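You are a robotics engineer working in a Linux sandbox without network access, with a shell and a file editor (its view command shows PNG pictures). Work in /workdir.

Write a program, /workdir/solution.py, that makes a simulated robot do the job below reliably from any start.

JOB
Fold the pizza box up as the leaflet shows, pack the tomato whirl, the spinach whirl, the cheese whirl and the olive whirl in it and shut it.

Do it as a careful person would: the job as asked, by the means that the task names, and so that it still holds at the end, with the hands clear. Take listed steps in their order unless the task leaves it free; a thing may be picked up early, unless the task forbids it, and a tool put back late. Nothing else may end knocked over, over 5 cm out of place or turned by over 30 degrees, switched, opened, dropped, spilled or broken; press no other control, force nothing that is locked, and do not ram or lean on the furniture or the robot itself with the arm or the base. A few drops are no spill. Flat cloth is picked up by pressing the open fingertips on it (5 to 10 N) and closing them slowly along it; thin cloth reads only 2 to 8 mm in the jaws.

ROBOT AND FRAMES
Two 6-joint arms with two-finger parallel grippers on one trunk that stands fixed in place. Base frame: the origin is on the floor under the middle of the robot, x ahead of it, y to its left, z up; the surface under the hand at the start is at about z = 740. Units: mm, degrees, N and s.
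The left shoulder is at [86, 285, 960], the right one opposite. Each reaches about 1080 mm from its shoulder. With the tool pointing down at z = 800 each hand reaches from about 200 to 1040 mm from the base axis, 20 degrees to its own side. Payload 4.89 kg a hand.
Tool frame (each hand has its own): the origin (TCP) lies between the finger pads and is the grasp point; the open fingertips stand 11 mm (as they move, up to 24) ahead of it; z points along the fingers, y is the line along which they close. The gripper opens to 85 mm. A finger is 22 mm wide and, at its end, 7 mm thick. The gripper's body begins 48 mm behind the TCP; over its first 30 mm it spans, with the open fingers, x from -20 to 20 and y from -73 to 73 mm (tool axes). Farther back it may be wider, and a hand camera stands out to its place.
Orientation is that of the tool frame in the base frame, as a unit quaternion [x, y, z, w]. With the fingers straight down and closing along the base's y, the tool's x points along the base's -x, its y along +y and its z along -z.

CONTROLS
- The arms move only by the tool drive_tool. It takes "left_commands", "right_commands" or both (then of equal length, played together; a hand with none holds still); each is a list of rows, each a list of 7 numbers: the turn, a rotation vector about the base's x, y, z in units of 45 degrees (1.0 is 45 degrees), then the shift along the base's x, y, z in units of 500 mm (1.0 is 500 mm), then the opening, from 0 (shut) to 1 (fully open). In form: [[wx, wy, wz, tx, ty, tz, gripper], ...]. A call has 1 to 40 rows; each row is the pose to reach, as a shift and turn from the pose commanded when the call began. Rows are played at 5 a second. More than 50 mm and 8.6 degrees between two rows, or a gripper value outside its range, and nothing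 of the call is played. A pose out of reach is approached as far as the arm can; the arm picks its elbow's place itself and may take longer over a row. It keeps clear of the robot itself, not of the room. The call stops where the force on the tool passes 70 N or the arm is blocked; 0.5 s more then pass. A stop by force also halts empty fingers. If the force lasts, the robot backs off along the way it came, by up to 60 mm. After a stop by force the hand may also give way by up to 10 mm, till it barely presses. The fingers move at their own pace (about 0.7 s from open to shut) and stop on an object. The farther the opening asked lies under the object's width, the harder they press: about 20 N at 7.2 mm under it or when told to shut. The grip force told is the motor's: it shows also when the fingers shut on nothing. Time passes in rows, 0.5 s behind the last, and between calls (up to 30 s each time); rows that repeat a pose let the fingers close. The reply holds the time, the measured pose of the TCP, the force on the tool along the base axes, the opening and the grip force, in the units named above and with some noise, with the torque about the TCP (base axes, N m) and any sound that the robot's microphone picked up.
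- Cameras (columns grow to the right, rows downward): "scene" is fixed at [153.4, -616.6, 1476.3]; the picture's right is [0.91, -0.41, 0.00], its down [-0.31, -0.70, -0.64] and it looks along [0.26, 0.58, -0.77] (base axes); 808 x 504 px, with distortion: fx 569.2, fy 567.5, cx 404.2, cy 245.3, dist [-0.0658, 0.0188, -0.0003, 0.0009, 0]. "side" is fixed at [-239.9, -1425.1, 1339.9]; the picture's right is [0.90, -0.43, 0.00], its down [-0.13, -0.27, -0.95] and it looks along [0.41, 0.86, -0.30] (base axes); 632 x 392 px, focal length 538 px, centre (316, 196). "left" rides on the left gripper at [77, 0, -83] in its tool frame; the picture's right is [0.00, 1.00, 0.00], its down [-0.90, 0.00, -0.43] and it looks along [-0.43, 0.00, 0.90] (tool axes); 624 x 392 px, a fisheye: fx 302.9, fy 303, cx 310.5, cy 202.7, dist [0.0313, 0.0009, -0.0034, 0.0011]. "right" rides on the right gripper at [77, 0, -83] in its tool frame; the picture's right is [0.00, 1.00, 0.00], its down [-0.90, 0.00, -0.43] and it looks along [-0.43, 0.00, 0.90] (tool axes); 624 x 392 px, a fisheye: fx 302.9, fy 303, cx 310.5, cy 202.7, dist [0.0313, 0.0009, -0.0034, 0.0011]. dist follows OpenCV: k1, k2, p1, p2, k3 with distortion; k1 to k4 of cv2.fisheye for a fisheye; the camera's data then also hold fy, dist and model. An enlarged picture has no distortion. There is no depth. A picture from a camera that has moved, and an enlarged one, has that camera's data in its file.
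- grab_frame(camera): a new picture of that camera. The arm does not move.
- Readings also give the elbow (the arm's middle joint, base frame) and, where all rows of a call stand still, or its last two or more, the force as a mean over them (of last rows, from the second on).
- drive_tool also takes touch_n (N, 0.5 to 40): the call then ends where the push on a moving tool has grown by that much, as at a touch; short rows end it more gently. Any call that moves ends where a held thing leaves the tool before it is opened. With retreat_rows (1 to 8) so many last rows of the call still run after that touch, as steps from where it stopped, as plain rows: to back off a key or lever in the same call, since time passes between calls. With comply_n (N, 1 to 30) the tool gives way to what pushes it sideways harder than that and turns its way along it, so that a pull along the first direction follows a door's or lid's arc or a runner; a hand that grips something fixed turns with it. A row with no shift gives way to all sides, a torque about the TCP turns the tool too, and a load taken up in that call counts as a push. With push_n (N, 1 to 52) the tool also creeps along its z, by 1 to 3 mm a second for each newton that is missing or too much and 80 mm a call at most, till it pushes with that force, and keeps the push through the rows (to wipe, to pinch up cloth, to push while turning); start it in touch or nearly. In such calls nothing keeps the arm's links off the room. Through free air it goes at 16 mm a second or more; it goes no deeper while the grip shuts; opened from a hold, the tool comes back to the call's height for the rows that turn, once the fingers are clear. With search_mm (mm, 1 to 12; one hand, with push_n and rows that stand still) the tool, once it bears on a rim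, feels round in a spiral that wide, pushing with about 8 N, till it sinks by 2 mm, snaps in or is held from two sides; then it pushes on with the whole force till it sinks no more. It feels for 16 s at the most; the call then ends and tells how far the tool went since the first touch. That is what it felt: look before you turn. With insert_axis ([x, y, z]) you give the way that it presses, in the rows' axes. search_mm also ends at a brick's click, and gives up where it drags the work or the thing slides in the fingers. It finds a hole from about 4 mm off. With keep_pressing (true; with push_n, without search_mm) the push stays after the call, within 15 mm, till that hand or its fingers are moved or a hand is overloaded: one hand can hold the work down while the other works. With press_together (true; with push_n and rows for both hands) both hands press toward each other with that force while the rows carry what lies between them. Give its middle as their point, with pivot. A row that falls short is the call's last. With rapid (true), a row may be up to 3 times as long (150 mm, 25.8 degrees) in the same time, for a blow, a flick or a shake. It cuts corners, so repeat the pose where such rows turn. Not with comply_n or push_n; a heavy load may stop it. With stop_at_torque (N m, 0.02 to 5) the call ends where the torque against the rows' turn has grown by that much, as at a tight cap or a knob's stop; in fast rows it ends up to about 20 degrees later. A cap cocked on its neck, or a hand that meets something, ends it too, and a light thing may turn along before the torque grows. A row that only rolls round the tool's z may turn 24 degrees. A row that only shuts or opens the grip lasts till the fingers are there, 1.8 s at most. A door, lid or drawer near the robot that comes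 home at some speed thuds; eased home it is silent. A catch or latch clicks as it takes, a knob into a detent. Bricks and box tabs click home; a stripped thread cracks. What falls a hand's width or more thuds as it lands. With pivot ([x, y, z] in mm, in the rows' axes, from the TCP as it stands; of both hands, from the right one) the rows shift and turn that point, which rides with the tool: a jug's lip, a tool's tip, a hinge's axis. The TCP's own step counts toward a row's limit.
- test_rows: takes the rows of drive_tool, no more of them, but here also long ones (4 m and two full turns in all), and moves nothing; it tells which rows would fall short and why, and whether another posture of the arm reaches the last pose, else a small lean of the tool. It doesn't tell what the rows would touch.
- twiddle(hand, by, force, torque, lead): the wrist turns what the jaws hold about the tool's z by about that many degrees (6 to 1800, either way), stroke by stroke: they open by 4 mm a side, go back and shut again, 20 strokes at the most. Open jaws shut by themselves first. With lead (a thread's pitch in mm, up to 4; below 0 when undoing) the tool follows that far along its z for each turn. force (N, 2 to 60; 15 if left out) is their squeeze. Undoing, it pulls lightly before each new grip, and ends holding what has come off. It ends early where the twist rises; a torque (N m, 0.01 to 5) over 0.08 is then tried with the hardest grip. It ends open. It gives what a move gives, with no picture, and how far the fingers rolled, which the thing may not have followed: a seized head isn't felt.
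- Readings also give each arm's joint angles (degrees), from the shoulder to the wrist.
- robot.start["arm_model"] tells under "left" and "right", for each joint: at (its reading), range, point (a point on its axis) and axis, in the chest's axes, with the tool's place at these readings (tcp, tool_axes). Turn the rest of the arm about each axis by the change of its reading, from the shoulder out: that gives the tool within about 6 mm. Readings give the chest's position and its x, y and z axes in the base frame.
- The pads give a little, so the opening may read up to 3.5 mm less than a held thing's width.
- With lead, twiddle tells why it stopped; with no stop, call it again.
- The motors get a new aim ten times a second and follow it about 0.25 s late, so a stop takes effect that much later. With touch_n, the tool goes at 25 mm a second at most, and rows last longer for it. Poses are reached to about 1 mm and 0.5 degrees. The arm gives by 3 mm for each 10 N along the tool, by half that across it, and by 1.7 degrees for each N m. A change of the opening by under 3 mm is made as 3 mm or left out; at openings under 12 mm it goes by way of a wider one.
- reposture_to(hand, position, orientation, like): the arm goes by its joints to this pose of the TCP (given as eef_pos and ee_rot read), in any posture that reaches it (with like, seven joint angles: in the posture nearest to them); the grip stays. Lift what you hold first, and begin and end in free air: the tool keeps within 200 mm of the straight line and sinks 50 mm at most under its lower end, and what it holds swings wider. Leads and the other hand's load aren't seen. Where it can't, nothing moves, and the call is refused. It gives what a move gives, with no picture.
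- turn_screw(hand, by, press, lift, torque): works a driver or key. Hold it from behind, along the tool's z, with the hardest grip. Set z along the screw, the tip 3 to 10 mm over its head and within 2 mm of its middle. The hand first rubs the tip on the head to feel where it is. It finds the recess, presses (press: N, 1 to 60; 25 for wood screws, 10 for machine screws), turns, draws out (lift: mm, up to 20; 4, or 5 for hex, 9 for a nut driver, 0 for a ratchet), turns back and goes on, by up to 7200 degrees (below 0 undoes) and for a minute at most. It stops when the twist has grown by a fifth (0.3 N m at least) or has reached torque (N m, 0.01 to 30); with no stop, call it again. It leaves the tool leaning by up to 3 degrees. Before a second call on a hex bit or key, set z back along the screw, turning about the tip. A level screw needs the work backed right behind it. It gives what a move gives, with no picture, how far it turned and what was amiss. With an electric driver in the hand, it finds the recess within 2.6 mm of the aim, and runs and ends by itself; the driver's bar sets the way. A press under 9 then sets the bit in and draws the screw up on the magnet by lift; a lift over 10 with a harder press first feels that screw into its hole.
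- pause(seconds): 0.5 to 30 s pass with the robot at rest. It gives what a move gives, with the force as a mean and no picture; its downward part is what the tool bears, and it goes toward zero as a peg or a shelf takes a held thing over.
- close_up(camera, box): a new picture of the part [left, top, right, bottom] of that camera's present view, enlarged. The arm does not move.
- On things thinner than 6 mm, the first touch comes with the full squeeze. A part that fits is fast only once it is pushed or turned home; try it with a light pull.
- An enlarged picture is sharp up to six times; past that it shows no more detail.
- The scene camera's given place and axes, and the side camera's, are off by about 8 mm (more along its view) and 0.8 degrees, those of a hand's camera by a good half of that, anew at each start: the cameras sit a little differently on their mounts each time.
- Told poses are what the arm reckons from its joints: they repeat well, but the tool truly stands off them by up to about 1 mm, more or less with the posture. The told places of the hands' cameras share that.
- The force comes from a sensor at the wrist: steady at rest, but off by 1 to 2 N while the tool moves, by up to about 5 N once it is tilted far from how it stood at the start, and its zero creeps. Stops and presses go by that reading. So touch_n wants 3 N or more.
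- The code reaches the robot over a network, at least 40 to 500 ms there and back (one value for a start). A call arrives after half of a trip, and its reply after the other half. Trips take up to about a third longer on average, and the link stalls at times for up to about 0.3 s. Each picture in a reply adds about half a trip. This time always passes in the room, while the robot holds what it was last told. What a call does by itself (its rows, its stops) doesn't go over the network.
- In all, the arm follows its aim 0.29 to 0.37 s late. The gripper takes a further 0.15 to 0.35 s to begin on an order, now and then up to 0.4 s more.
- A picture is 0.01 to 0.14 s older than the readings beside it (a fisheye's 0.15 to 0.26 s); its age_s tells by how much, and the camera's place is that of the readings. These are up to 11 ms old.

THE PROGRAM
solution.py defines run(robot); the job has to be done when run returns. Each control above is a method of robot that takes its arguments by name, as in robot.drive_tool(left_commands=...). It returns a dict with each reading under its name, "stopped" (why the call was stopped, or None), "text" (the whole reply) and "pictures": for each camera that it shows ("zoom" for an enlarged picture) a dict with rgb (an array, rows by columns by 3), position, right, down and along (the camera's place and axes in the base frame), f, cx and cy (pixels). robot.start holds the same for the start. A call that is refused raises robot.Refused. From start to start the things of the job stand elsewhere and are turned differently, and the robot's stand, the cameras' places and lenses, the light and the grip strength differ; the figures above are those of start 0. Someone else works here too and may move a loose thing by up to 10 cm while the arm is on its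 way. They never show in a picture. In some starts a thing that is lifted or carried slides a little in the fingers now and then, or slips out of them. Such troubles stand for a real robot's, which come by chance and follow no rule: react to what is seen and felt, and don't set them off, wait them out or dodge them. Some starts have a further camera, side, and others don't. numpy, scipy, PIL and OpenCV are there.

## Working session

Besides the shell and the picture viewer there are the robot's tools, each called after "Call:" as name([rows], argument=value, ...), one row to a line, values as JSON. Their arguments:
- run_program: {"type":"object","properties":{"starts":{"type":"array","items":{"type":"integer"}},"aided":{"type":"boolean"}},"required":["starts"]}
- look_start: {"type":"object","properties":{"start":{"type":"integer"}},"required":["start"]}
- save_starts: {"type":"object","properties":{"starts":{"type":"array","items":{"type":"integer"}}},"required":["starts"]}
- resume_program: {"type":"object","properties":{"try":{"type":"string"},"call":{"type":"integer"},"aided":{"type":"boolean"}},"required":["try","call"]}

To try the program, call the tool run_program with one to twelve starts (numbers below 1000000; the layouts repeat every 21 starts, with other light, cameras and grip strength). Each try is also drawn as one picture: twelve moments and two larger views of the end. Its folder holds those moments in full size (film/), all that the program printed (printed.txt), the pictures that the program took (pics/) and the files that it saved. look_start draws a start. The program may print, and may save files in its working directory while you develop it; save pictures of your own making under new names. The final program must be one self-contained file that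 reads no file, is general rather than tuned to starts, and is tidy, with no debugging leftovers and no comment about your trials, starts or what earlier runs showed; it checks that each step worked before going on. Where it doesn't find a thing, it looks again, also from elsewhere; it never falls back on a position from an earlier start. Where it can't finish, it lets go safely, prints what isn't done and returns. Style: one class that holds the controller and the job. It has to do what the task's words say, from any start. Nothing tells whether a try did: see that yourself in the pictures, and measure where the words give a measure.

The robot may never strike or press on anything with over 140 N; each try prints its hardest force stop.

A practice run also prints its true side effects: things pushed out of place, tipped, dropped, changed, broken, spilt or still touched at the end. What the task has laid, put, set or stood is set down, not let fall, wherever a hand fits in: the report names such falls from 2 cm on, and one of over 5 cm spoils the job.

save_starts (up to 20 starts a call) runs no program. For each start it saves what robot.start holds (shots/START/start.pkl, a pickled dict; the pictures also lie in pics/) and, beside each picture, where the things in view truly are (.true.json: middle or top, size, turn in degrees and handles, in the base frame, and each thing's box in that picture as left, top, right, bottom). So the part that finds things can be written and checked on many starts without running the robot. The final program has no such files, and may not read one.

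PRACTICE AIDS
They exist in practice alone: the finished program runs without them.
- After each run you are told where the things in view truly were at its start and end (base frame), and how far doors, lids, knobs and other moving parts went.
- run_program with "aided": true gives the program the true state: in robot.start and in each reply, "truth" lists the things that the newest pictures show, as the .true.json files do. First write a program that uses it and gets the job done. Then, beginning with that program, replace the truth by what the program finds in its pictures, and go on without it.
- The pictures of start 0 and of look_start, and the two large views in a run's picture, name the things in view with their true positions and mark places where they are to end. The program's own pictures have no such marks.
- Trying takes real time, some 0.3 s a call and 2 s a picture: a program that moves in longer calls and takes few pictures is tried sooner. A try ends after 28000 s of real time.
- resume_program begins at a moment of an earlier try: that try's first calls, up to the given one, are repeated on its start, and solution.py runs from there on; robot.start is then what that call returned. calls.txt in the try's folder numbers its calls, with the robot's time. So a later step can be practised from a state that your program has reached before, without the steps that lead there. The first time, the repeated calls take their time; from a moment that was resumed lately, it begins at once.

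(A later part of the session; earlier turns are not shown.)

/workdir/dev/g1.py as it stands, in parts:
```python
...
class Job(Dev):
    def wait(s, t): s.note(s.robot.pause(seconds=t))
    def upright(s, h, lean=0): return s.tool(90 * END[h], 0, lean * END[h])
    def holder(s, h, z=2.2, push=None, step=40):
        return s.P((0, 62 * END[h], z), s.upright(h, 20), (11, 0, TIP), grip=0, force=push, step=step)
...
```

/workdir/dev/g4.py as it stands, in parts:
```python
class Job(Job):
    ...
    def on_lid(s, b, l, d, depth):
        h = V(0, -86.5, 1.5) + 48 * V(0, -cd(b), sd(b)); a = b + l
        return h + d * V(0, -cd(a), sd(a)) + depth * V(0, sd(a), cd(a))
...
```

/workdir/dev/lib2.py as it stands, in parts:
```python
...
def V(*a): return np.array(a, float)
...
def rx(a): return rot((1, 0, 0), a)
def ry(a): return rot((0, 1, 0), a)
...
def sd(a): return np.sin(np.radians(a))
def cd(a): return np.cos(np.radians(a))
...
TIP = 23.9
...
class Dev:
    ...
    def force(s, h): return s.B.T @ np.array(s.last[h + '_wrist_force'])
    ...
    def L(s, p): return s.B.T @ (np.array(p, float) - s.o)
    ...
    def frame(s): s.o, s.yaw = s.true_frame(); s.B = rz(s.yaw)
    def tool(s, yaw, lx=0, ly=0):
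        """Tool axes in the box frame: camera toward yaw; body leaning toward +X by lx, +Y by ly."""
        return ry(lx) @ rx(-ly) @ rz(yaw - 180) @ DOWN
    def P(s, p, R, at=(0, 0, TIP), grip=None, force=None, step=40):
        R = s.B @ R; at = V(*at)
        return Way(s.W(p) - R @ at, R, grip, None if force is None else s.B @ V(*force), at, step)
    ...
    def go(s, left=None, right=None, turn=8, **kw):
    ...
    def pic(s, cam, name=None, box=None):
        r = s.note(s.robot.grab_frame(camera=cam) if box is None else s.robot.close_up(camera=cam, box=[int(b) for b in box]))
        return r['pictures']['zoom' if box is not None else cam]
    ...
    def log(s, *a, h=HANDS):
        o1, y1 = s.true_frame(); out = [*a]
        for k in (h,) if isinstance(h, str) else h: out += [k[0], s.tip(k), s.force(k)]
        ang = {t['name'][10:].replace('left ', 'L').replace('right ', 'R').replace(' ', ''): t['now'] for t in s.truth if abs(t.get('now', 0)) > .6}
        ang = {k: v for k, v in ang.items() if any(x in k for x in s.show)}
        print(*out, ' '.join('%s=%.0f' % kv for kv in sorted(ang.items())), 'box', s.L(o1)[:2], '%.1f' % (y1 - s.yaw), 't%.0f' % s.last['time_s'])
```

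```bash
cd /workdir; cat dev/lib2.py; cat dev/g1.py; cat dev/h1.py
```

```text
import numpy as np, cv2, pickle, time
from collections import namedtuple
from scipy.spatial.transform import Rotation as Rot
from PIL import Image
np.set_printoptions(precision=1, suppress=True, linewidth=200)
def V(*a): return np.array(a, float)
def rot(axis, a): return Rot.from_rotvec(np.radians(a) * np.array(axis, float)).as_matrix()
def rx(a): return rot((1, 0, 0), a)
def ry(a): return rot((0, 1, 0), a)
def rz(a): return rot((0, 0, 1), a)
def sd(a): return np.sin(np.radians(a))
def cd(a): return np.cos(np.radians(a))
def rotvec(R): return Rot.from_matrix(R).as_rotvec()
DOWN = np.diag([-1., 1, -1])
TIP = 23.9
JOINTS = [0, 1, 3, 4, 5, 6]
JOINT_GIVE = V(.00022, .00041, .0001, .0022, .002, .008) / 1000
Way = namedtuple('Way', 'p R grip force at step')
HANDS = ('left', 'right')

def project(c, P):
    d = np.asarray(P, float) - c['position']
    x, y, z = d @ np.array(c['right']), d @ np.array(c['down']), d @ np.array(c['along'])
    k = c.get('dist'); fy = c.get('fy', c['f'])
    if c.get('model') == 'fisheye':
        r = np.hypot(x, y) + 1e-9; t = np.arctan2(r, z); t2 = t * t
        td = t * (1 + t2 * (k[0] + t2 * (k[1] + t2 * (k[2] + t2 * k[3]))))
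        a, b = x / r * td, y / r * td
    else:
        a, b = x / z, y / z
        if k is not None:
            r2 = a * a + b * b; m = 1 + r2 * (k[0] + r2 * (k[1] + r2 * k[4]))
            a, b = a * m + 2 * k[2] * a * b + k[3] * (r2 + 2 * a * a), b * m + k[2] * (r2 + 2 * b * b) + 2 * k[3] * a * b
    return np.stack([c['f'] * a + c['cx'], fy * b + c['cy']], -1)

ZERO = {
 'left': ([(0,0,-1),(0,1,0),(0,1,0),(0,-1,0),(1,0,0),(0,1,0)], [(60,420,0),(60,282,0),(60,413,425),(60,413,817),(60,286,817),(160,186,817)], (160,44,817), [[-1,0,0],[0,0,-1],[0,-1,0]]),
 'right': ([(0,0,1),(0,1,0),(0,1,0),(0,-1,0),(-1,0,0),(0,1,0)], [(60,-420,0),(60,-282,0),(60,-413,425),(60,-413,817),(60,-286,817),(160,-186,817)], (160,-44,817), [[-1,0,0],[0,0,1],[0,1,0]])}
def fk(h, q):
    axes, pts, tcp, R0 = ZERO[h]; R = np.eye(3); t = V(0, 0, 960); A = []; Q = []
    for a, p, qi in zip(axes, pts, q):
        a, p = V(*a), V(*p); A.append(R @ a); Q.append(R @ p + t)
        Ri = rot(a, qi); t = t + R @ (p - Ri @ p); R = R @ Ri
    P = R @ V(*tcp) + t; A = np.array(A); Q = np.array(Q)
    return P, R @ np.array(R0, float), np.vstack([np.cross(A, P - Q).T, A.T]), Q
def ik(h, q, p, R, n=8):
    q = np.array(q, float)
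    for _ in range(n):
        P, Rq, J, _ = fk(h, q); S = V(1, 1, 1, 200, 200, 200)
        e = np.r_[p - P, rotvec(R @ Rq.T)] * S; Js = J * S[:, None]
        if np.abs(e).max() < .5: break
        dq = np.degrees(np.linalg.solve(Js.T @ Js + 100 * np.eye(6), Js.T @ e)); q += dq * min(1, 25 / np.abs(dq).max())
    return q

PIV = {'front wall': (0, 86.5), 'back wall': (0, -86.5), 'left side': (81.5, 0), 'right side': (-81.5, 0), 'pizza box': (0, 0)}
class Dev:
    def __init__(s, robot):
        s.robot = robot; s.last = robot.start; s.cmd = {}; s.grip = {}; s.T = {}; s.truth = []; s.show = ['']; s.way = {}
        s.note(robot.start)
        for h in HANDS:
            s.sync(h); s.grip[h] = min(85., s.last[h + '_opening'])
            if s.grip[h] < 2: s.grip[h] = 0
            f = np.array(s.last[h + '_wrist_force'])
            if np.linalg.norm(f) > 4: s.cmd[h] = s.aim(h, Way(*s.pose(h), None, f, V(0, 0, TIP), 40))
    def note(s, r):
        if 'left_eef_pos' in r: s.last = r
        if r.get('truth'): s.truth = r['truth']
        for t in r.get('truth') or []: s.T[t['name'].replace('pizza box ', '')] = t
        return r
    def pose(s, h): return np.array(s.last[h + '_eef_pos'], float), Rot.from_quat(s.last[h + '_ee_rot']).as_matrix()
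    def joints(s, h): return np.array(s.last[h + '_joint angles'])[JOINTS]
    def sync(s, h): s.cmd[h] = s.pose(h)
    def force(s, h): return s.B.T @ np.array(s.last[h + '_wrist_force'])
    def W(s, p): return s.o + s.B @ np.array(p, float)
    def L(s, p): return s.B.T @ (np.array(p, float) - s.o)
    def true_frame(s):
        now = {t['name'].replace('pizza box ', ''): t for t in s.truth}
        a, b = [], []
        for n, q in PIV.items():
            if n in now: a.append(q); b.append(now[n].get('pivot', now[n]['centre'])[:2])
        if not a: print('no truths'); return s.o, s.yaw
        a, b = np.array(a, float), np.array(b, float); am, bm = a.mean(0), b.mean(0)
        H = (a - am).T @ (b - bm); yaw = np.degrees(np.arctan2(H[0, 1] - H[1, 0], H[0, 0] + H[1, 1]))
        if len(a) < 3: yaw = (s.T['pizza box']['yaw']) % 360 - 180
        return V(*(bm - rz(yaw)[:2, :2] @ am), 740), yaw
    def frame(s): s.o, s.yaw = s.true_frame(); s.B = rz(s.yaw)
    def tool(s, yaw, lx=0, ly=0):
        """Tool axes in the box frame: camera toward yaw; body leaning toward +X by lx, +Y by ly."""
        return ry(lx) @ rx(-ly) @ rz(yaw - 180) @ DOWN
    def P(s, p, R, at=(0, 0, TIP), grip=None, force=None, step=40):
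        R = s.B @ R; at = V(*at)
        return Way(s.W(p) - R @ at, R, grip, None if force is None else s.B @ V(*force), at, step)
    def aim(s, h, w):
        if w.force is None: return w.p, w.R
        J = fk(h, ik(h, s.joints(h), w.p, w.R))[2]; f = w.force; z = w.R[:, 2]; m = np.cross(w.R @ w.at, f)
        d = J @ (JOINT_GIVE * (J.T @ np.r_[f, m])) + np.r_[.185 * f + .115 * z * (z @ f), m * 1.84e-5]
        return w.p - d[:3], Rot.from_rotvec(-d[3:]).as_matrix() @ w.R
    def rows(s, ways, turn=8):
        n = max(map(len, ways.values())); seq = {h: [] for h in ways}
        cur = {h: (*s.cmd[h], s.grip[h]) for h in ways}
        for i in range(n):
            new = {}; k = 1
            for h, ws in ways.items():
                w = ws[min(i, len(ws) - 1)]; p, R = s.aim(h, w); new[h] = (p, R, cur[h][2] if w.grip is None else w.grip)
                k = max(k, np.linalg.norm(p - cur[h][0]) / w.step, np.degrees(np.linalg.norm(rotvec(R @ cur[h][1].T))) / turn)
            k = int(np.ceil(k - 1e-6))
            for h in ways:
                (p0, R0, _), (p1, R1, g) = cur[h], new[h]; rv = rotvec(R1 @ R0.T)
                seq[h] += [(p0 + (p1 - p0) * j / k, Rot.from_rotvec(rv * j / k).as_matrix() @ R0, g) for j in range(1, k + 1)]
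            cur = new
        return seq
    def pack(s, seq):
        return {h + '_commands': [[*(rotvec(R @ s.cmd[h][1].T) / (np.pi / 4)).tolist(), *((p - s.cmd[h][0]) / 500).tolist(), float(np.clip(g / 85, 0, 1))] for p, R, g in v] for h, v in seq.items()}
    def go(s, left=None, right=None, turn=8, **kw):
        ways = {h: w for h, w in (('left', left), ('right', right)) if w}
        seq = s.rows(ways, turn)
        for h in ways: s.way[h] = ways[h][-1]
        for k in range(0, len(next(iter(seq.values()))), 40):
            part = {h: v[k:k + 40] for h, v in seq.items()}
            r = s.note(s.robot.drive_tool(**s.pack(part), **kw))
            for h, v in part.items():
                s.cmd[h] = v[-1][:2]; s.grip[h] = v[-1][2]
                if r['stopped'] or 'push_n' in kw: s.sync(h)
            if r['stopped']:
                print('STOPPED', r['stopped'])
                if 'limit' in r['stopped']: s.log('stop'); raise SystemExit
                break
            odd = [l for l in r['text'].split('\n') if l and not l.startswith(('left_', 'right_', 'time_s', 'chest', 'stops so')) and 'joints allow' not in l]
            if odd: print('  >>', ' '.join(odd)[:300])
        return r
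    def pic(s, cam, name=None, box=None):
        r = s.note(s.robot.grab_frame(camera=cam) if box is None else s.robot.close_up(camera=cam, box=[int(b) for b in box]))
        return r['pictures']['zoom' if box is not None else cam]
    def zoom(s, cam, p, size):
        c = s.robot.start['pictures'][cam] if cam in ('scene', 'side') and cam in s.robot.start.get('pictures', {}) else s.pic(cam)
        P = s.W(p); u = project(c, np.array([P]))[0]; w = size * c['f'] / np.linalg.norm(P - c['position']) / 2
        H, Wd = c['rgb'].shape[:2]
        return s.pic(cam, None, [max(0, u[0] - w), max(0, u[1] - w * .63), min(Wd, u[0] + w), min(H, u[1] + w * .63)])
    def tip(s, h, at=None):
        p, R = s.pose(h); return s.L(p + R @ (V(*at) if at is not None else s.way[h].at if h in s.way else V(0, 0, TIP)))
    def log(s, *a, h=HANDS):
        o1, y1 = s.true_frame(); out = [*a]
        for k in (h,) if isinstance(h, str) else h: out += [k[0], s.tip(k), s.force(k)]
        ang = {t['name'][10:].replace('left ', 'L').replace('right ', 'R').replace(' ', ''): t['now'] for t in s.truth if abs(t.get('now', 0)) > .6}
        ang = {k: v for k, v in ang.items() if any(x in k for x in s.show)}
        print(*out, ' '.join('%s=%.0f' % kv for kv in sorted(ang.items())), 'box', s.L(o1)[:2], '%.1f' % (y1 - s.yaw), 't%.0f' % s.last['time_s'])
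HULL = np.array([(a * x, b * y, z) for x, y, z in ((11, 5.5, 0), (11, 5.5, -24), (7, 12, -7), (7, 12, -24)) for a in (1, -1) for b in (1, -1)], float)
END = {'left': 1, 'right': -1}
OTHER = {'left': 'right', 'right': 'left'}
class Job(Dev):
    def wait(s, t): s.note(s.robot.pause(seconds=t))
    def upright(s, h, lean=0): return s.tool(90 * END[h], 0, lean * END[h])
    def holder(s, h, z=2.2, push=None, step=40):
        return s.P((0, 62 * END[h], z), s.upright(h, 20), (11, 0, TIP), grip=0, force=push, step=step)
    def hold(s, h):
        w = OTHER[h]
        s.go(**{w: [s.P((0, 110 * END[w], 110), s.upright(w), grip=0)], h: [s.holder(h, 110), s.holder(h, 14), s.holder(h, push=(0, 0, 42), step=8)]})
    def side(s, h, sg, N=20, top=137):
        o = OTHER[h]; y = 8 * END[h]; R = s.upright(h); at = (0, 5.5 * np.sign(R[0, 1] * -sg), TIP)
        def Q(r, z, f=None, step=40): return s.P((sg * (81.5 + r), y, z), R, at, 0, None if f is None else (sg * f[0], 0, f[1]), step)
        def A(a, r, n, m): return Q(r * cd(a) + 1.5 * sd(a), 1.5 + r * sd(a) - 1.5 * cd(a), (n * cd(a) + m * sd(a), n * sd(a) - m * cd(a)))
        def H(f): return s.holder(o, push=(-sg * f, 0, 42))
        s.go(**{h: [Q(56, 110), Q(56, 8), Q(56, 0, (0, 3), 5)]})
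        arc = list(range(5, 81, 5))
        s.go(**{h: [Q(48.3, 0, (0, 3), 5), Q(48.3, 0, (N, 2), 4)] + [A(a, 48.3, N - a / 16, 5.2 * min(1, a / 22)) for a in arc],
                o: [H(0), H(N * .8)] + [H(.8 * (N - a / 16) * cd(a) + 4 * sd(a)) for a in arc]}); s.log('arc')
        s.go(**{h: [A(a, 42, 0, 4) for a in np.linspace(88, top, 7)]}); s.log('over', h=h)
        s.wait(6)
        s.go(**{h: [A(a, 42, 0, 0) for a in np.linspace(top, 75, 6)] + [Q(25, 45), Q(25, 110)], o: [H(0)]}); s.log('free', h=h)
    def ear(s, h, sx, top=138, side=80):
        sy = END[h]; R = s.upright(h)
        u, m, y = V(sx * cd(side), 0, sd(side)), V(-sx * sd(side), 0, cd(side)), V(0, sy, 0)
        def Q(a, up=0):
            e, n = y * cd(a) + m * sd(a), y * sd(a) - m * cd(a)
            return s.P(V(sx * 81.5, sy * 83.2, 1.5) + np.interp(a, (60, 100), (18, 2)) * u + 38 * e + n * (1.5 + (HULL @ R.T @ -n).max()) + V(0, 0, up), R, grip=0)
        s.go(**{h: [Q(-15, 80), Q(-15)] + [Q(a) for a in np.linspace(0, top, 11)]}); s.log('ear', h=h)
        s.wait(4)
        s.go(**{h: [Q(a) for a in np.linspace(top, 62, 6)] + [Q(62, 80)]}); s.log('free', h=h)
    def edge_lift(s, h, sx, x, r, N, F, top, short):
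        """Lifts an end of the blank by friction on its side edge."""
        o = OTHER[h]; sy = END[h]; R = s.tool(180); at = (11 * sx, 0, TIP)
        def Q(a, n=0, up=0, out=0, f=0, step=40):
            rr = r - short * min(1, a / 30)
            t = V(0, sy * sd(a), -cd(a)) * f
            return s.P((sx * (x + out), sy * (86.5 + rr * cd(a)), rr * sd(a) + up), R, at, 0, t + V(sx * n, 0, 3 if a == 0 and up == 0 else 0), step)
        s.go(**{h: [Q(0, up=100, out=8), Q(0, up=8, out=8), Q(0, out=8, step=5)]}); s.log('down', h=h)
        s.go(**{h: [Q(0, step=4), Q(0, N, step=3)], o: [s.holder(o, push=(0, 0, 48)), s.holder(o, push=(-sx * N, 0, 48))]}); s.log('push')
        for a0 in range(0, top, 30):
            s.go(**{h: [Q(a, N, f=F * min(1, a / 25)) for a in range(a0 + 5, min(top, a0 + 30) + 1, 5)]}); s.log('arc', a0 + 30, h=h)
        s.wait(2)
        s.go(**{h: [Q(a, N, f=F * (a - 55) / 40) for a in range(top - 5, 54, -10)] + [Q(55, out=10), Q(55, out=10, up=50)], o: [s.holder(o, push=(-sx * N, 0, 48))] * 4 + [s.holder(o, push=(0, 0, 42))]}); s.log('free', h=h)
    def lift(s, h): s.go(**{h: [s.holder(h, 110)]})
    def roll(s):
        RL, RR = s.upright('left'), s.upright('right', 28); xl, xr = 35, -35
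        def Lp(y, z, f=None, step=40): return s.P((xl, y, z), RL, (-11, 0, TIP), 0, f, step)
        def Rp(y, z, f=None, step=40): return s.P((xr, y, z), RR, (-11, 0, TIP), 0, f, step)
        s.go(left=[Lp(172, 120), Lp(172, 50)] + [Lp(88 + 100 * cd(a), 100 * sd(a) - 14) for a in range(45, 91, 9)]); s.log('up', h='left')
        for y, z in ((76, 85), (64, 80), (54, 72), (58, 68), (62, 66), (60, 62), (56, 57), (53, 53)):
            s.go(left=[Lp(y, z, (0, 4 if z > 75 else 0, 6 if z < 75 else 2), 6)]); s.log('over', y, z, h='left')
        assert s.force('left')[2] < 15
        s.go(right=[s.holder('right', 60), Rp(0, 85), Rp(48, 75), Rp(48, 59, (0, -2, 4), 5)]); s.log('take')
        s.go(left=[Lp(45, 62), Lp(75, 62), Lp(75, 51, (0, 0, 25), 4)]); s.log('top')
        def B(a, f=6): return Rp(79.6 - 33 * cd(a) - 1.5 * sd(a), 49.5 - 33 * sd(a) + 1.5 * cd(a), (0, -f * sd(a), f * cd(a)))
        for a0 in (0, 30, 60):
            s.go(right=[B(a0 + 10 * k) for k in (0, 1, 2, 3)], left=[Lp(75, 51, (0, 3 + a0 / 20, 25))]); s.log('down', a0 + 30)
        s.go(right=[B(90, 16)._replace(step=2)], left=[Lp(75, 51, (0, 10, 25))]); s.log('home')
        s.wait(2)
        s.go(right=[Rp(50, 20, step=10)], left=[Lp(75, 51, (0, 0, 25))]); s.log('off')
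        s.go(right=[Rp(30, 60), s.holder('right', 150)], left=[Lp(75, 70), Lp(100, 150)]); s.log('free'); s.pic('left'); s.pic('right')
def run(robot):
    d = Job(robot); d.frame(); d.show = ['side', 'ear']
    d.hold('right'); d.side('left', 1); d.lift('right'); d.frame()
    d.hold('left'); d.side('right', -1); d.frame()
    d.show = ['side', 'backear']
    d.ear('right', -1); d.ear('right', 1); d.lift('left'); d.frame()
    d.show = ['side', 'frontear']
    d.hold('right'); d.ear('left', 1); d.ear('left', -1); d.frame()
    d.show = ['side', 'front', 'wall']
    d.edge_lift('left', -1, 76, 85, 10, 2.8, 90, 1.5)
    d.frame(); d.roll()
```

```bash
cd /workdir; cat dev/g2.py; cat dev/h3.py; cat dev/g3.py; cat dev/g4.py; cat mk.sh
```

```text
class Job(Job):
    def roll(s, W=80):
        RL, RR, RB = s.tool(90, 12, 0), s.tool(-90, -15, -18), s.tool(90, 12, 0); xl, xr = 44, -44
        def Lp(y, z, f=None, step=40, at=-11): return s.P((xl, y, z), RL, (at, 5.5 * np.sign(RL[0, 1]), TIP), 0, f, step)
        def Rp(y, z, f=None, step=40): return s.P((xr, y, z), RR, (-11, 0, TIP), 0, f, step)
        s.go(left=[Lp(175, 120), Lp(175, 55)] + [Lp(88 + 103 * cd(a), 103 * sd(a) - 10) for a in range(45, 91, 9)]); s.log('up', h='left')
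        s.go(left=[Lp(76, 96, (0, 3, 0), 8), Lp(58, 96, (0, 3, 3), 8), Lp(43, 96, (0, 3, 5), 6)]); s.log('over', h='left')
        c = V(86.5 + 48 * cd(W), 1.5 + 48 * sd(W))
        def E(a): return Lp(c[0] - 54.5 * sd(a), c[1] + 54.5 * cd(a) + 1.5 * sd(a), (0, -2, 4.5 / sd(a)), 6, -3)
        for a in (33, 45, 55, 65, 75, 85):
            s.go(left=[E(a)]); s.log('bend', a, h='left')
        s.go(right=[s.holder('right', 70), Rp(0, 90), Rp(58, 80), Rp(58, 60, (0, 0, 4), 6)]); s.log('take')
        s.go(right=[Rp(52, 56, (0, 0, 5), 4)], left=[Lp(35, 68)]); s.log('in')
        s.go(left=[Lp(76, 68), Lp(76, 58)]); s.go(left=[Lp(76, 51, (0, 0, 25), 3)]); s.log('top')
def run(robot):
    d = Job(robot); d.pic('scene'); d.frame(); d.show = ['side', 'front', 'wall']
    d.cmd['right'] = d.aim('right', d.holder('right', push=(0, 0, 42)))
    d.roll()
class Job(Job):
    def roll2(s):
        RL, RR = s.tool(90, 10, 0), s.tool(-90, -12, -22); xl, xr = 42, -42
        def Lp(y, z, f=None, step=40, lean=35): return s.P((xr, y, z), s.tool(90, 0, lean), (0, 0, TIP), 0, f, step)
        def Rp(y, z, f=None, step=40): return s.P((xr, y, z), RR, (-11, 0, TIP), 0, f, step)
        s.go(right=[s.holder('right', 70), Rp(0, 90), Rp(54, 80), Rp(54, 61, (0, 0, 4), 6)]); s.log('take')
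        s.go(left=[s.P((xl, 40, 72), RL), s.P((xl, 100, 78), RL), Lp(100, 72), Lp(92, 58)]); s.log('back')
        def B(a, f=6): return Rp(79.6 - 33 * cd(a) - 1.5 * sd(a), 49.5 - 33 * sd(a) + 1.5 * cd(a), (0, -f * sd(a), f * cd(a)), 6)
        s.go(left=[Lp(88.5, 54, (0, 2, 3), 4)]); s.log('top')
        for a in range(0, 91, 10):
            f = np.interp(a, (0, 40, 70, 90), (6, 12, 12, 12))
            s.go(right=[B(a, f)], left=[Lp(88, np.interp(a, (0, 40, 70), (54, 53, 50)), (0, f * sd(a), 4 + 8 * sd(a)))]); s.log('down', a)
            if np.abs(s.force('right')).max() > 35: return
        for lean, fz in ((22, 18), (10, 25)):
            s.go(right=[B(90, 10)], left=[Lp(88, 50.5, (0, 9, fz), lean=lean)]); s.log('press', lean)
        s.go(right=[Rp(50, 20, step=10)], left=[Lp(88, 50.5, (0, 0, 25), lean=10)]); s.log('off')
        s.go(right=[Rp(20, 40)], left=[Lp(88, 51, (0, 0, 35), lean=0)]); s.log('flat')
        s.go(right=[Rp(20, 60), s.holder('right', 150)], left=[Lp(88, 70, lean=0), Lp(120, 150, lean=0)]); s.log('free'); s.pic('left'); s.pic('right')
def run(robot):
    d = Job(robot); d.pic('scene'); d.frame(); d.show = ['Lside', 'Lfront', 'wall']
    d.cmd['right'] = d.aim('right', d.holder('right', push=(0, 0, 42)))
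    d.roll2()
class Job(Job):
    def press(s, h, y, z=2.2, push=None, step=40):
        return s.P((0, y, z), s.upright(h, 20), (11, 0, TIP), grip=0, force=push, step=step)
    def fold(s, h, c, e, r, R, top, yh, N=18, hold=6):
        o = OTHER[h]; c, e = V(*c, 0), V(*e, 0); at = (0, 5.5 * np.sign(R[:, 1] @ -e), TIP)
        def Q(d, z, f=None, step=40): return s.P(c + e * d + V(0, 0, z), R, at, 0, None if f is None else e * f[0] + V(0, 0, f[1]), step)
        def A(a, r, n, m): return Q(r * cd(a) + 1.5 * sd(a), 1.5 + r * sd(a) - 1.5 * cd(a), (n * cd(a) + m * sd(a), n * sd(a) - m * cd(a)))
        def H(f): return s.press(o, yh, push=-e * f + V(0, 0, 42))
        s.go(**{h: [Q(r + 8, 90), Q(r + 8, 8), Q(r + 8, 0, (0, 3), 5)]})
        arc = list(range(5, 81, 5))
        s.go(**{h: [Q(r, 0, (0, 3), 5), Q(r, 0, (N, 2), 4)] + [A(a, r, N - a / 16, 5.5 * min(1, a / 22)) for a in arc],
                o: [H(0), H(N * .8)] + [H(.8 * (N - a / 16) * cd(a) + 4 * sd(a)) for a in arc]}); s.log('arc')
        s.go(**{h: [A(a, r - 7, 0, 4.5) for a in np.linspace(88, top, 9)]}); s.log('over', h=h)
        s.wait(hold)
        s.go(**{h: [A(a, r - 7, 0, 0) for a in np.linspace(top, 75, 7)] + [Q(25, 45), Q(25, 90)], o: [H(0)]}); s.log('free', h=h)
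def run(robot):
    d = Job(robot); d.pic('scene'); d.pic('left'); d.frame(); d.show = ['wing', 'flap', 'lid', 'backwall']
    d.go(right=[d.P((0, -300, 150), d.upright('right'), grip=0)], left=[d.press('left', -170, 150)])
    d.pic('right'); print([t['name'][10:] for t in d.truth]); d.frame()
    d.go(left=[d.press('left', -170, 14), d.press('left', -170, push=(0, 0, 42), step=8)])
    d.fold('right', (77.2, -238), (1, 0), 39.3, d.upright('right'), 152, -170)
    d.fold('right', (-77.2, -238), (-1, 0), 39.3, d.upright('right'), 152, -170)
    d.fold('right', (0, -297.7), (0, -1), 39.3, d.tool(180), 172, -170)
    d.pic('right')
class Job(Job):
    def corner(s, y=88, z=50.5, f=None, step=40): return s.P((0, y, z), s.tool(90, 0, 35), (0, 0, TIP), 0, f, step)
    def on_lid(s, b, l, d, depth):
        h = V(0, -86.5, 1.5) + 48 * V(0, -cd(b), sd(b)); a = b + l
        return h + d * V(0, -cd(a), sd(a)) + depth * V(0, sd(a), cd(a))
    def raise_lid(s, d=85, hold=4):
        def G(b, l, grip, up=0, out=0):
            return s.P(s.on_lid(b, l, d, 22 + up) + V(-77.2 - out, 0, 0), s.tool(-90, 0, -15 + (b + l) * .6), (0, 0, 14), grip, None, 15 if up == 0 else 40)
        s.go(right=[G(0, 0, 45, 80, 12), G(0, 0, 45, 25, 12), G(0, 0, 45, 0, 12)]); s.go(right=[G(0, 0, 20, 0, 6), G(0, 0, 0), G(0, 0, 0), G(0, 0, 0)]); s.log('pinch', s.last['right_opening'], s.last['right_grip_force'], h='right')
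        s.go(right=[G(b, 0, 0) for b in range(10, 91, 10)]); s.log('up', h='right')
        s.wait(hold)
        s.go(right=[G(b, l, 0) for b, l in ((85, 15), (78, 30), (70, 45), (62, 60), (55, 75))]); s.log('bend', h='right')
        s.wait(hold)
        s.go(right=[G(b, l, 0) for b, l in ((53, 60), (52, 45))]); s.go(right=[G(52, 45, 20, 0, 6), G(52, 45, 45, 0, 12), G(52, 45, 45, 0, 12)])
        s.go(right=[G(52, 45, 45, 45, 12), G(52, 45, 0, 45, 70)]); s.log('free', h='right')
    def pack(s, seq): return Dev.pack(s, seq)
    def whirl(s, name, spot, width):
        c = s.L(s.T[name + ' whirl']['centre']); R = s.tool(90)
        def Q(p, z, g, step=40): return s.P((p[0], p[1], z), R, (0, 0, 0), g, None, step)
        s.go(left=[Q(c, 130, 72), Q(c, 60, 72), Q(c, 34, 72, 10)]); s.go(left=[Q(c, 34, 60)] * 3)
        for g in width:
            s.go(left=[Q(c, 34, 60)] * 3 + [Q(c, 34, g)] * 4); print(name, g, s.last['left_opening'], s.last['left_grip_force'])
        s.wait(1); f0 = s.force('left')
        s.go(left=[Q(c, 45, None, 6), Q(c, 110, None)]); s.wait(1); print('weight', s.force('left') - f0, s.last['left_opening'], s.last['left_grip_force'])
        s.go(left=[Q(spot, 110, None), Q(spot, 45, None), Q(spot, 27, None, 6)]); s.log('down', h='left')
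        s.go(left=[Q(spot, 27, 60)] * 3 + [Q(spot, 110, 60)])
def run(robot):
    d = s = Job(robot); d.pic('scene'); d.pic('left'); d.frame(); d.show = ['backear', 'side']
    s.hold('left'); s.ear('right', 1, 138, 89); s.ear('right', -1, 138, 89)
    d.show = ['wing', 'flap', 'lid', 'backwall']
    d.go(right=[d.P((0, -300, 150), d.upright('right'), grip=0)], left=[s.holder('left', 110), d.press('left', -170, 110)])
    d.pic('right'); d.frame()
    d.go(left=[d.press('left', -170, 14), d.press('left', -170, push=(0, 0, 42), step=8)])
    d.fold('right', (77.2, -238), (1, 0), 39.3, d.upright('right'), 96, -170, hold=.5)
    d.fold('right', (-77.2, -238), (-1, 0), 39.3, d.upright('right'), 96, -170, hold=.5)
    d.fold('right', (0, -297.7), (0, -1), 39.3, d.tool(180), 153, -170)
    s.go(left=[s.press('left', -170, 110), s.holder('left', 110), s.holder('left', 14), s.holder('left', push=(0, 0, 42), step=8)], right=[s.P((0, -260, 130), s.upright('right'))]); s.pic('right'); s.frame()
    s.raise_lid(); s.go(left=[s.holder('left', 130)], right=[s.P((-150, -300, 260), s.upright('right'))]); s.pic('scene'); s.log('rest', h='right'); s.frame()
    s.whirl('tomato', (32, -31), (57, 55, 54, 53, 52))
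    s.pic('scene')
#!/bin/bash
cat /workdir/dev/lib2.py "$@" > /workdir/solution.py
```

View /workdir/m_leaf.png

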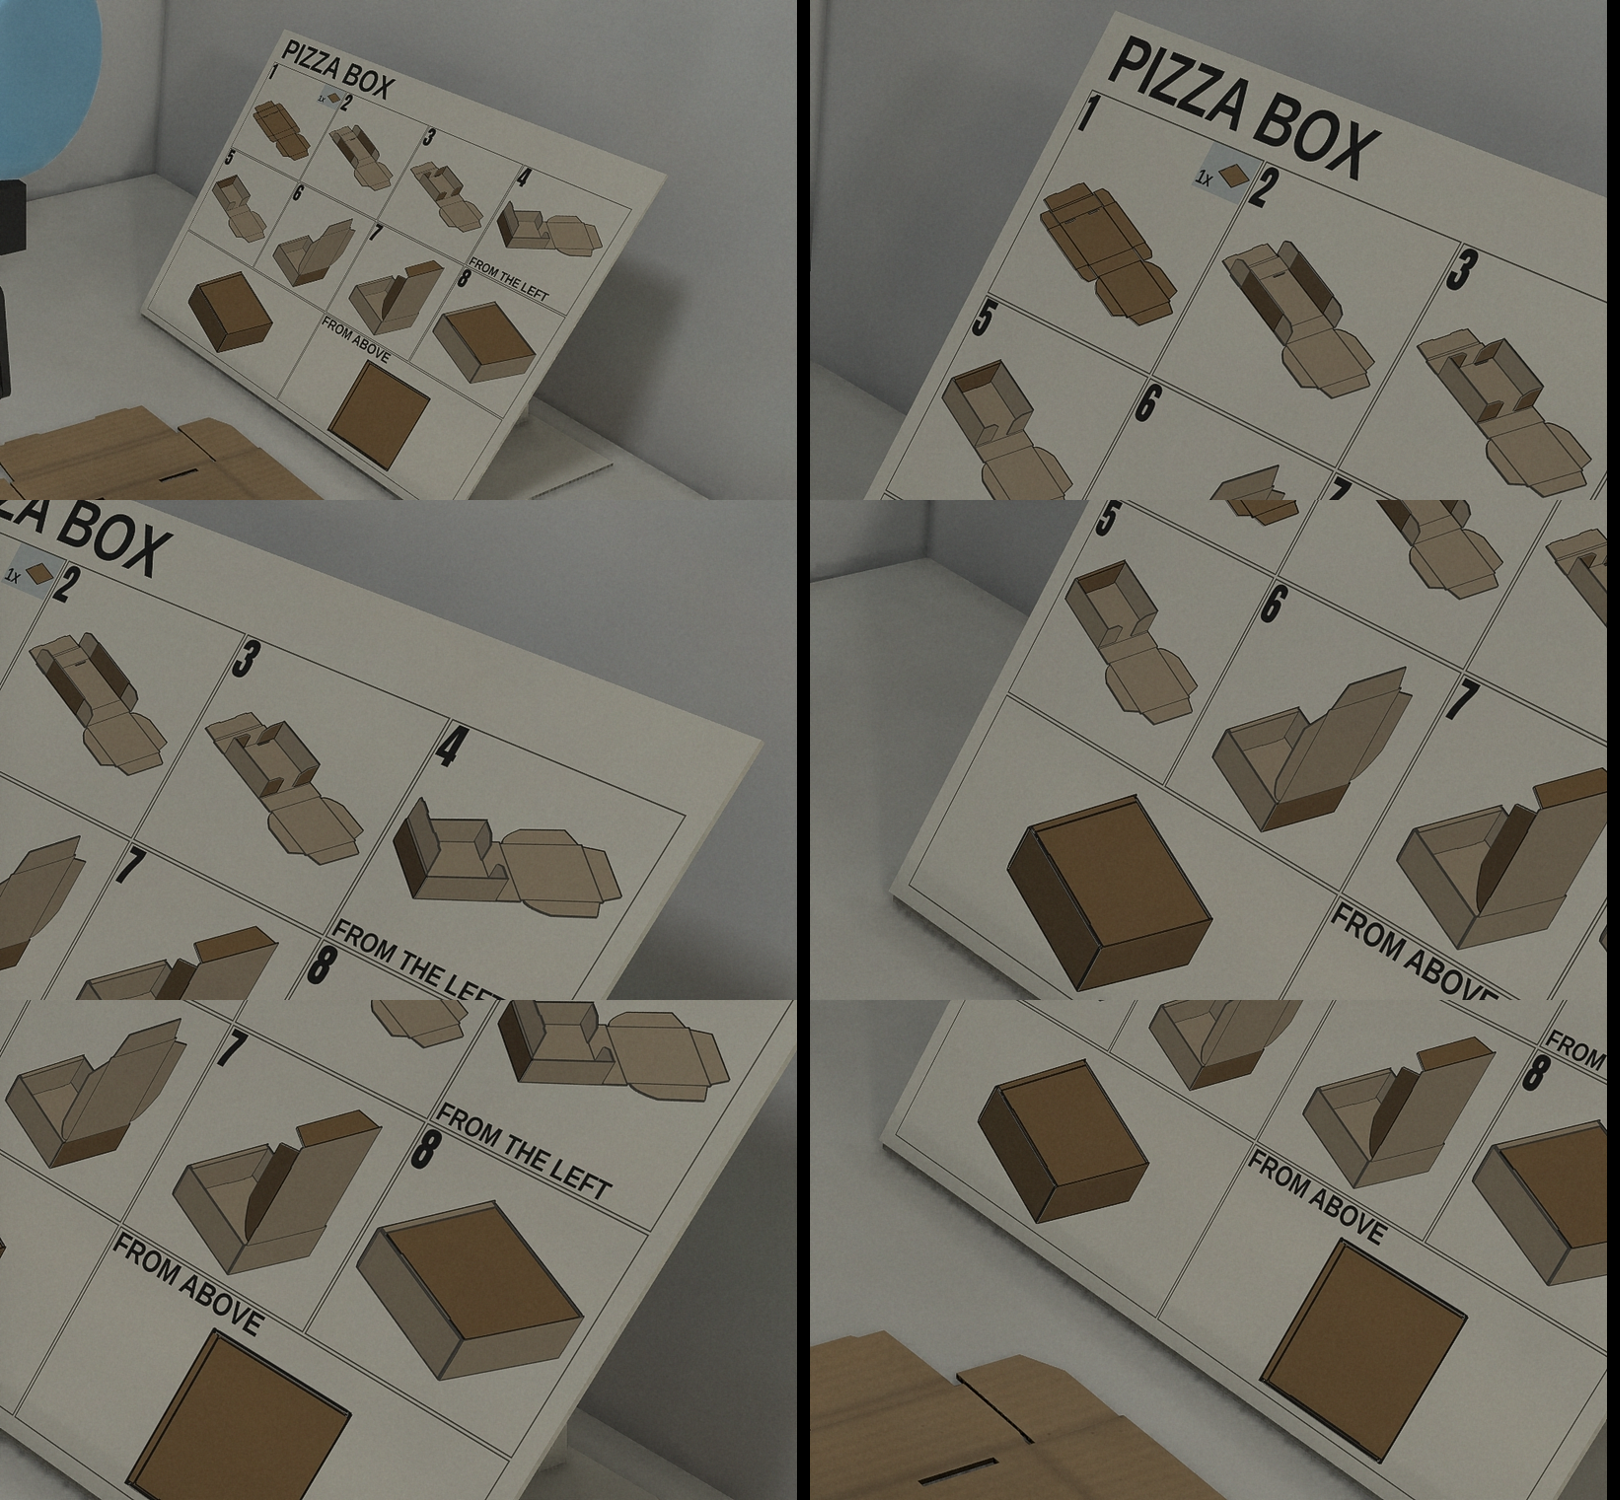

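```bash
cd /workdir; ls runs/035_start5 runs/035_start5/*/; cat runs/035_start5/calls.txt | cut -c1-120 | tail -70; cat runs/035_start5/printed.txt | tail -40
```

```text
runs/035_start5:
calls.txt
film
film.png
pics
printed.txt
solution.py

runs/035_start5/film/:
00_163s.png
01_166s.png
02_179s.png
03_204s.png
04_216s.png
05_228s.png
06_240s.png
07_259s.png
08_273s.png
09_302s.png
10_317s.png
11_317s.png

runs/035_start5/pics/:
090_scene.json
090_scene.png
091_left.json
091_left.png
102_right.json
102_right.png
125_right.json
125_right.png
137_scene.json
137_scene.png
151_scene.json
151_scene.png
47 144.1 s drive_tool
48 145.3 s drive_tool
49 146.8 s drive_tool
50 148.1 s drive_tool
51 149.4 s drive_tool
52 150.7 s drive_tool
53 152.0 s drive_tool
54 153.1 s drive_tool
55 154.2 s drive_tool
56 155.3 s drive_tool
57 156.4 s drive_tool
58 157.5 s drive_tool
59 158.8 s drive_tool
60 160.1 s drive_tool
61 161.7 s drive_tool
62 163.0 s drive_tool
63 165.8 s drive_tool
64 166.0 s grab_frame
65 166.3 s grab_frame
66 170.4 s drive_tool
67 174.6 s drive_tool
68 179.2 s pause
69 181.9 s drive_tool
70 186.3 s drive_tool
71 191.0 s pause
72 193.7 s drive_tool
73 197.9 s drive_tool
74 198.1 s grab_frame
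75 200.7 s drive_tool
76 204.3 s drive_tool
77 209.2 s drive_tool
78 211.9 s drive_tool
79 213.1 s pause
80 216.0 s drive_tool
81 219.1 s drive_tool
82 224.1 s drive_tool
83 226.7 s drive_tool
84 227.9 s pause
85 230.8 s drive_tool
86 235.2 s drive_tool
87 240.2 s drive_tool
88 242.8 s drive_tool
89 249.5 s pause
90 252.5 s drive_tool
91 258.6 s drive_tool
92 258.8 s grab_frame
93 261.1 s drive_tool
94 262.8 s drive_tool
95 267.3 s drive_tool
96 272.0 s pause
97 273.3 s drive_tool
98 278.0 s pause
99 279.1 s drive_tool
100 281.6 s drive_tool
101 282.6 s drive_tool
102 285.2 s drive_tool
103 285.4 s grab_frame
104 289.1 s drive_tool
105 291.0 s drive_tool
106 293.3 s drive_tool
107 296.0 s drive_tool
108 299.1 s drive_tool
109 302.2 s drive_tool
110 305.3 s drive_tool
111 307.0 s pause
112 308.7 s drive_tool
113 310.4 s pause
114 314.4 s drive_tool
115 316.9 s drive_tool
116 317.1 s grab_frame
ear r [ 44.1 -65.3   5.3] [-0.1 -2.   1.6] Lbackear=145 Lside=89 Rbackear=81 Rside=89 box [0.3 3.4] 0.0 t175
free r [  54.6 -113.8   99.6] [-0.5 -0.6  0.5] Lbackear=86 Lside=89 Rbackear=81 Rside=89 box [0.5 3.5] 0.0 t182
ear r [-45.6 -65.7   5.5] [ 0.  -2.6  2.5] Lbackear=86 Lside=89 Rbackear=148 Rside=89 box [0.5 3.5] 0.0 t186
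free r [ -55.6 -113.8   99.4] [-0.3 -0.4 -0.5] Lbackear=86 Lside=89 Rbackear=88 Rside=89 box [0.5 3.5] 0.0 t194
arc l [  -2.  -168.6    2.5] [-9.3 -1.2 47.9] r [  81.8 -239.    35.3] [ 4.2 -1.1  2.3] Llidwing=85 box [0. 0.] 0.0 t209
over r [  74.5 -239.    35.8] [ 3.6 -0.9  4.6] Llidwing=96 box [0.3 0. ] -0.1 t212
free r [ 101.4 -238.5   90.6] [-0.4 -0.6 -0.7] Llidwing=52 box [0.3 0. ] -0.1 t216
arc l [  -1.9 -168.7    2.4] [ 3.7 -0.3 47.5] r [ -85.5 -238.7   39.2] [-6.7 -1.1  7.2] Llidwing=52 Rlidwing=77 box [0.3 0. ] -0.1 t224
over r [ -74.4 -238.7   35.7] [-4.5  0.2  3.7] Llidwing=52 Rlidwing=96 box [0.3 0. ] -0.1 t227
free r [-103.  -238.5   90.5] [-0.3 -0.4 -0.4] Llidwing=52 Rlidwing=52 box [0.3 0. ] -0.1 t231
arc l [  -1.8 -168.7    2.4] [-1.4  5.  47. ] r [  -0.9 -305.1   39.1] [ 1.3 -5.   9.3] Llidwing=52 Rlidwing=52 lidflap=79 box [0.4 0. ] 0.1 t240
over r [  -1.3 -269.3   17.1] [ 0.4 -1.   3. ] Llidwing=52 Rlidwing=52 lidflap=152 box [0.4 0. ] 0.1 t243
free r [  -1.4 -323.5   90.5] [-0.6 -0.3  0.2] Llidwing=52 Rlidwing=52 lidflap=88 box [ 0.8 -0.2] -0.2 t252
pinch 3.1 24.5 r [ -76.3 -220.1   25.3] [1.1 0.7 3.3] Rlidwing=89 lidflap=88 box [ 0.3 -0.1] 0.0 t263
up r [-77.8 -66.3 137.3] [ 0.3 -4.   5.8] Rlidwing=89 backwall=90 lid=-3 lidflap=88 box [0.  0.3] -0.3 t267
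STOPPED stopped in row 3 (right hand): the arm was blocked (hand on the other arm); the commanded pose is now the measured one
bend r [-76.7 -58.4 135.5] [-1.9 -1.7 -0.9] Rlidwing=90 backwall=90 lid=3 lidflap=88 box [0.6 1.2] -0.3 t273
  >> right hand out of reach, approached as far as the arm can: row 1 (row 1: the arm would meet the other arm; short by 14.0 mm and 4.0 degrees) the left forearm leant on something, up to 9 N
  >> the right wrist leant on something, up to 12 N
  >> right hand out of reach, approached as far as the arm can: row 1 (row 1: the arm would meet the other arm; short by 23.0 mm and 0.0 degrees)
free r [-89.3 -58.  135.8] [-0.2 -0.4 -0.7] Rlidwing=52 backwall=34 lid=-1 box [2.2 1.3] -2.0 t283
rest r [ -92.6 -319.6  280.8] [-0.2 -0.7 -0.5] Rlidwing=52 backwall=34 lidflap=88 box [2.2 1.3] -2.0 t285
tomato 57 56.9 0.1
tomato 55 54.8 0.1
tomato 54 53.5 0.2
tomato 53 52.8 0.1
tomato 52 51.6 0.1
weight [-0.8 -0.3 -0.5] 51.6 0.0
down l [ 36.2 -31.1  48.3] [ 0.  -0.9  0.4] Llidwing=52 backwall=34 lid=-1 box [0. 0.] 0.0 t314
```

View /workdir/start0/pics/000_scene.png

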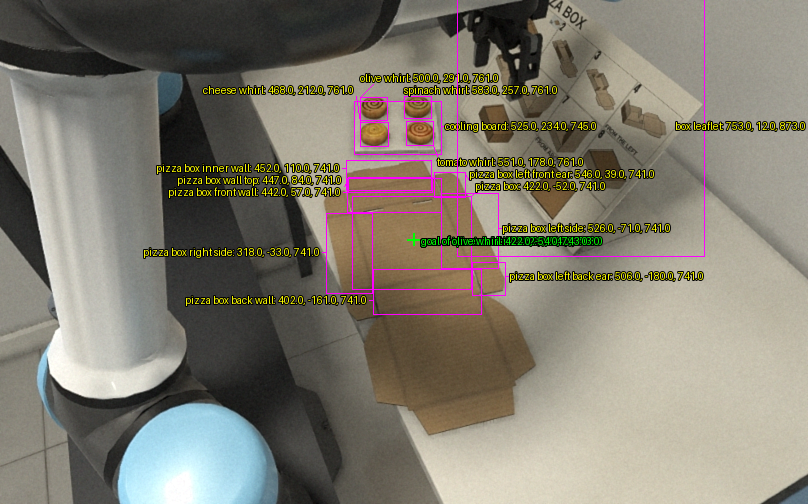

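```bash
cd /workdir
cat > dev/g5.py <<'E'
class Job(Job):
    def raise_lid(s, d=70, hold=4, wing=75):
        def G(b, l, grip, up=0, out=0, w=wing):
            a = b + l; r = 22 + up
            Rl = rx(-a); R = Rl @ ry(w - 90) @ rx(a) @ s.tool(-90, 0, np.interp(a, (0, 90, 110), (-15, 38, 52)))
            return s.P(s.on_lid(b, l, d, r * sd(w) + out * -cd(w)) + V(-77.2 - r * cd(w) - out * sd(w), 0, 0), R, (0, 0, 14), grip, None, 15 if up == 0 else 40)
        s.go(right=[G(0, 0, 45, 80, w=60), G(0, 0, 45, 25, w=60), G(0, 0, 45, 0, w=60)]); s.go(right=[G(0, 0, 20, w=60), G(0, 0, 0, w=60), G(0, 0, 0, w=65), G(0, 0, 0)]); s.log('pinch', s.last['right_opening'], s.last['right_grip_force'], h='right')
        s.go(right=[G(b, 0, 0) for b in range(10, 91, 10)]); s.log('up', h='right')
        s.wait(hold)
        for b, l in ((88, 12), (70, 35), (50, 55), (30, 75), (15, 90)):
            s.go(right=[G(b, l, 0)]); s.log('bend', b, l, h='right')
        s.wait(hold)
        for b, l in ((30, 68), (45, 48)):
            s.go(right=[G(b, l, 0)]); s.log('back', b, l, h='right')
        s.go(right=[G(45, 48, 0, w=60), G(45, 48, 20, w=60), G(45, 48, 45, w=60), G(45, 48, 45, w=60)])
        s.go(right=[G(45, 48, 45, 45, w=60), G(45, 48, 0, 45, 70, w=60)]); s.log('free', h='right')
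    def whirl(s, name, spot, width, yaw):
        c = s.L(s.T[name + ' whirl']['centre']); R = s.tool(yaw, 0, 10); print(s.T[name + ' whirl'])
        def Q(p, z, g, step=40): return s.P((p[0], p[1], z), R, (0, 0, 0), g, None, step)
        s.go(left=[Q(c, 130, 70), Q(c, 60, 70), Q(c, 30, 70, 10)]); s.log('at', h='left')
        for g in width:
            s.go(left=[Q(c, 30, 60)] * 3 + [Q(c, 30, g)] * 5); print(name, g, s.last['left_opening'], s.last['left_grip_force'])
            if s.last['left_grip_force'] > 2.5: break
        s.wait(1); f0 = s.force('left'); s.pic('left')
        s.go(left=[Q(c, 45, None, 6), Q(c, 110, None)]); s.wait(1); s.pic('left'); print('weight', s.force('left') - f0, s.last['left_opening'], s.last['left_grip_force'], s.L(s.T[name + ' whirl']['centre']))
        s.go(left=[Q(spot, 110, None), Q(spot, 45, None), Q(spot, 24, None, 6)]); s.log('down', h='left'); s.pic('left')
        s.go(left=[Q(spot, 24, 61)] * 3 + [Q(spot, 110, 61)]); s.pic('left'); print(s.L(s.T[name + ' whirl']['centre']))
def run(robot):
    d = s = Job(robot); d.pic('scene'); d.pic('right'); d.frame(); d.show = ['wing', 'flap', 'lid', 'backwall']
    s.go(left=[s.holder('left', 30), s.P((25, 50, 30), s.tool(90, 10, 25), (11, 0, TIP), 0), s.P((25, 50, 2.2), s.tool(90, 10, 25), (11, 0, TIP), 0, (0, 0, 42), 8)])
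    s.raise_lid(); s.go(left=[s.holder('left', 130)], right=[s.P((-150, -300, 260), s.upright('right'))]); s.pic('scene'); s.log('rest', h='right'); s.frame()
    s.whirl('tomato', (36, -37), (57, 55, 54, 53, 52, 51, 50), 135)
    s.pic('scene'); s.log('end')
E
./mk.sh dev/g1.py dev/g3.py dev/g4.py dev/g5.py
```

```text
(no output)
```

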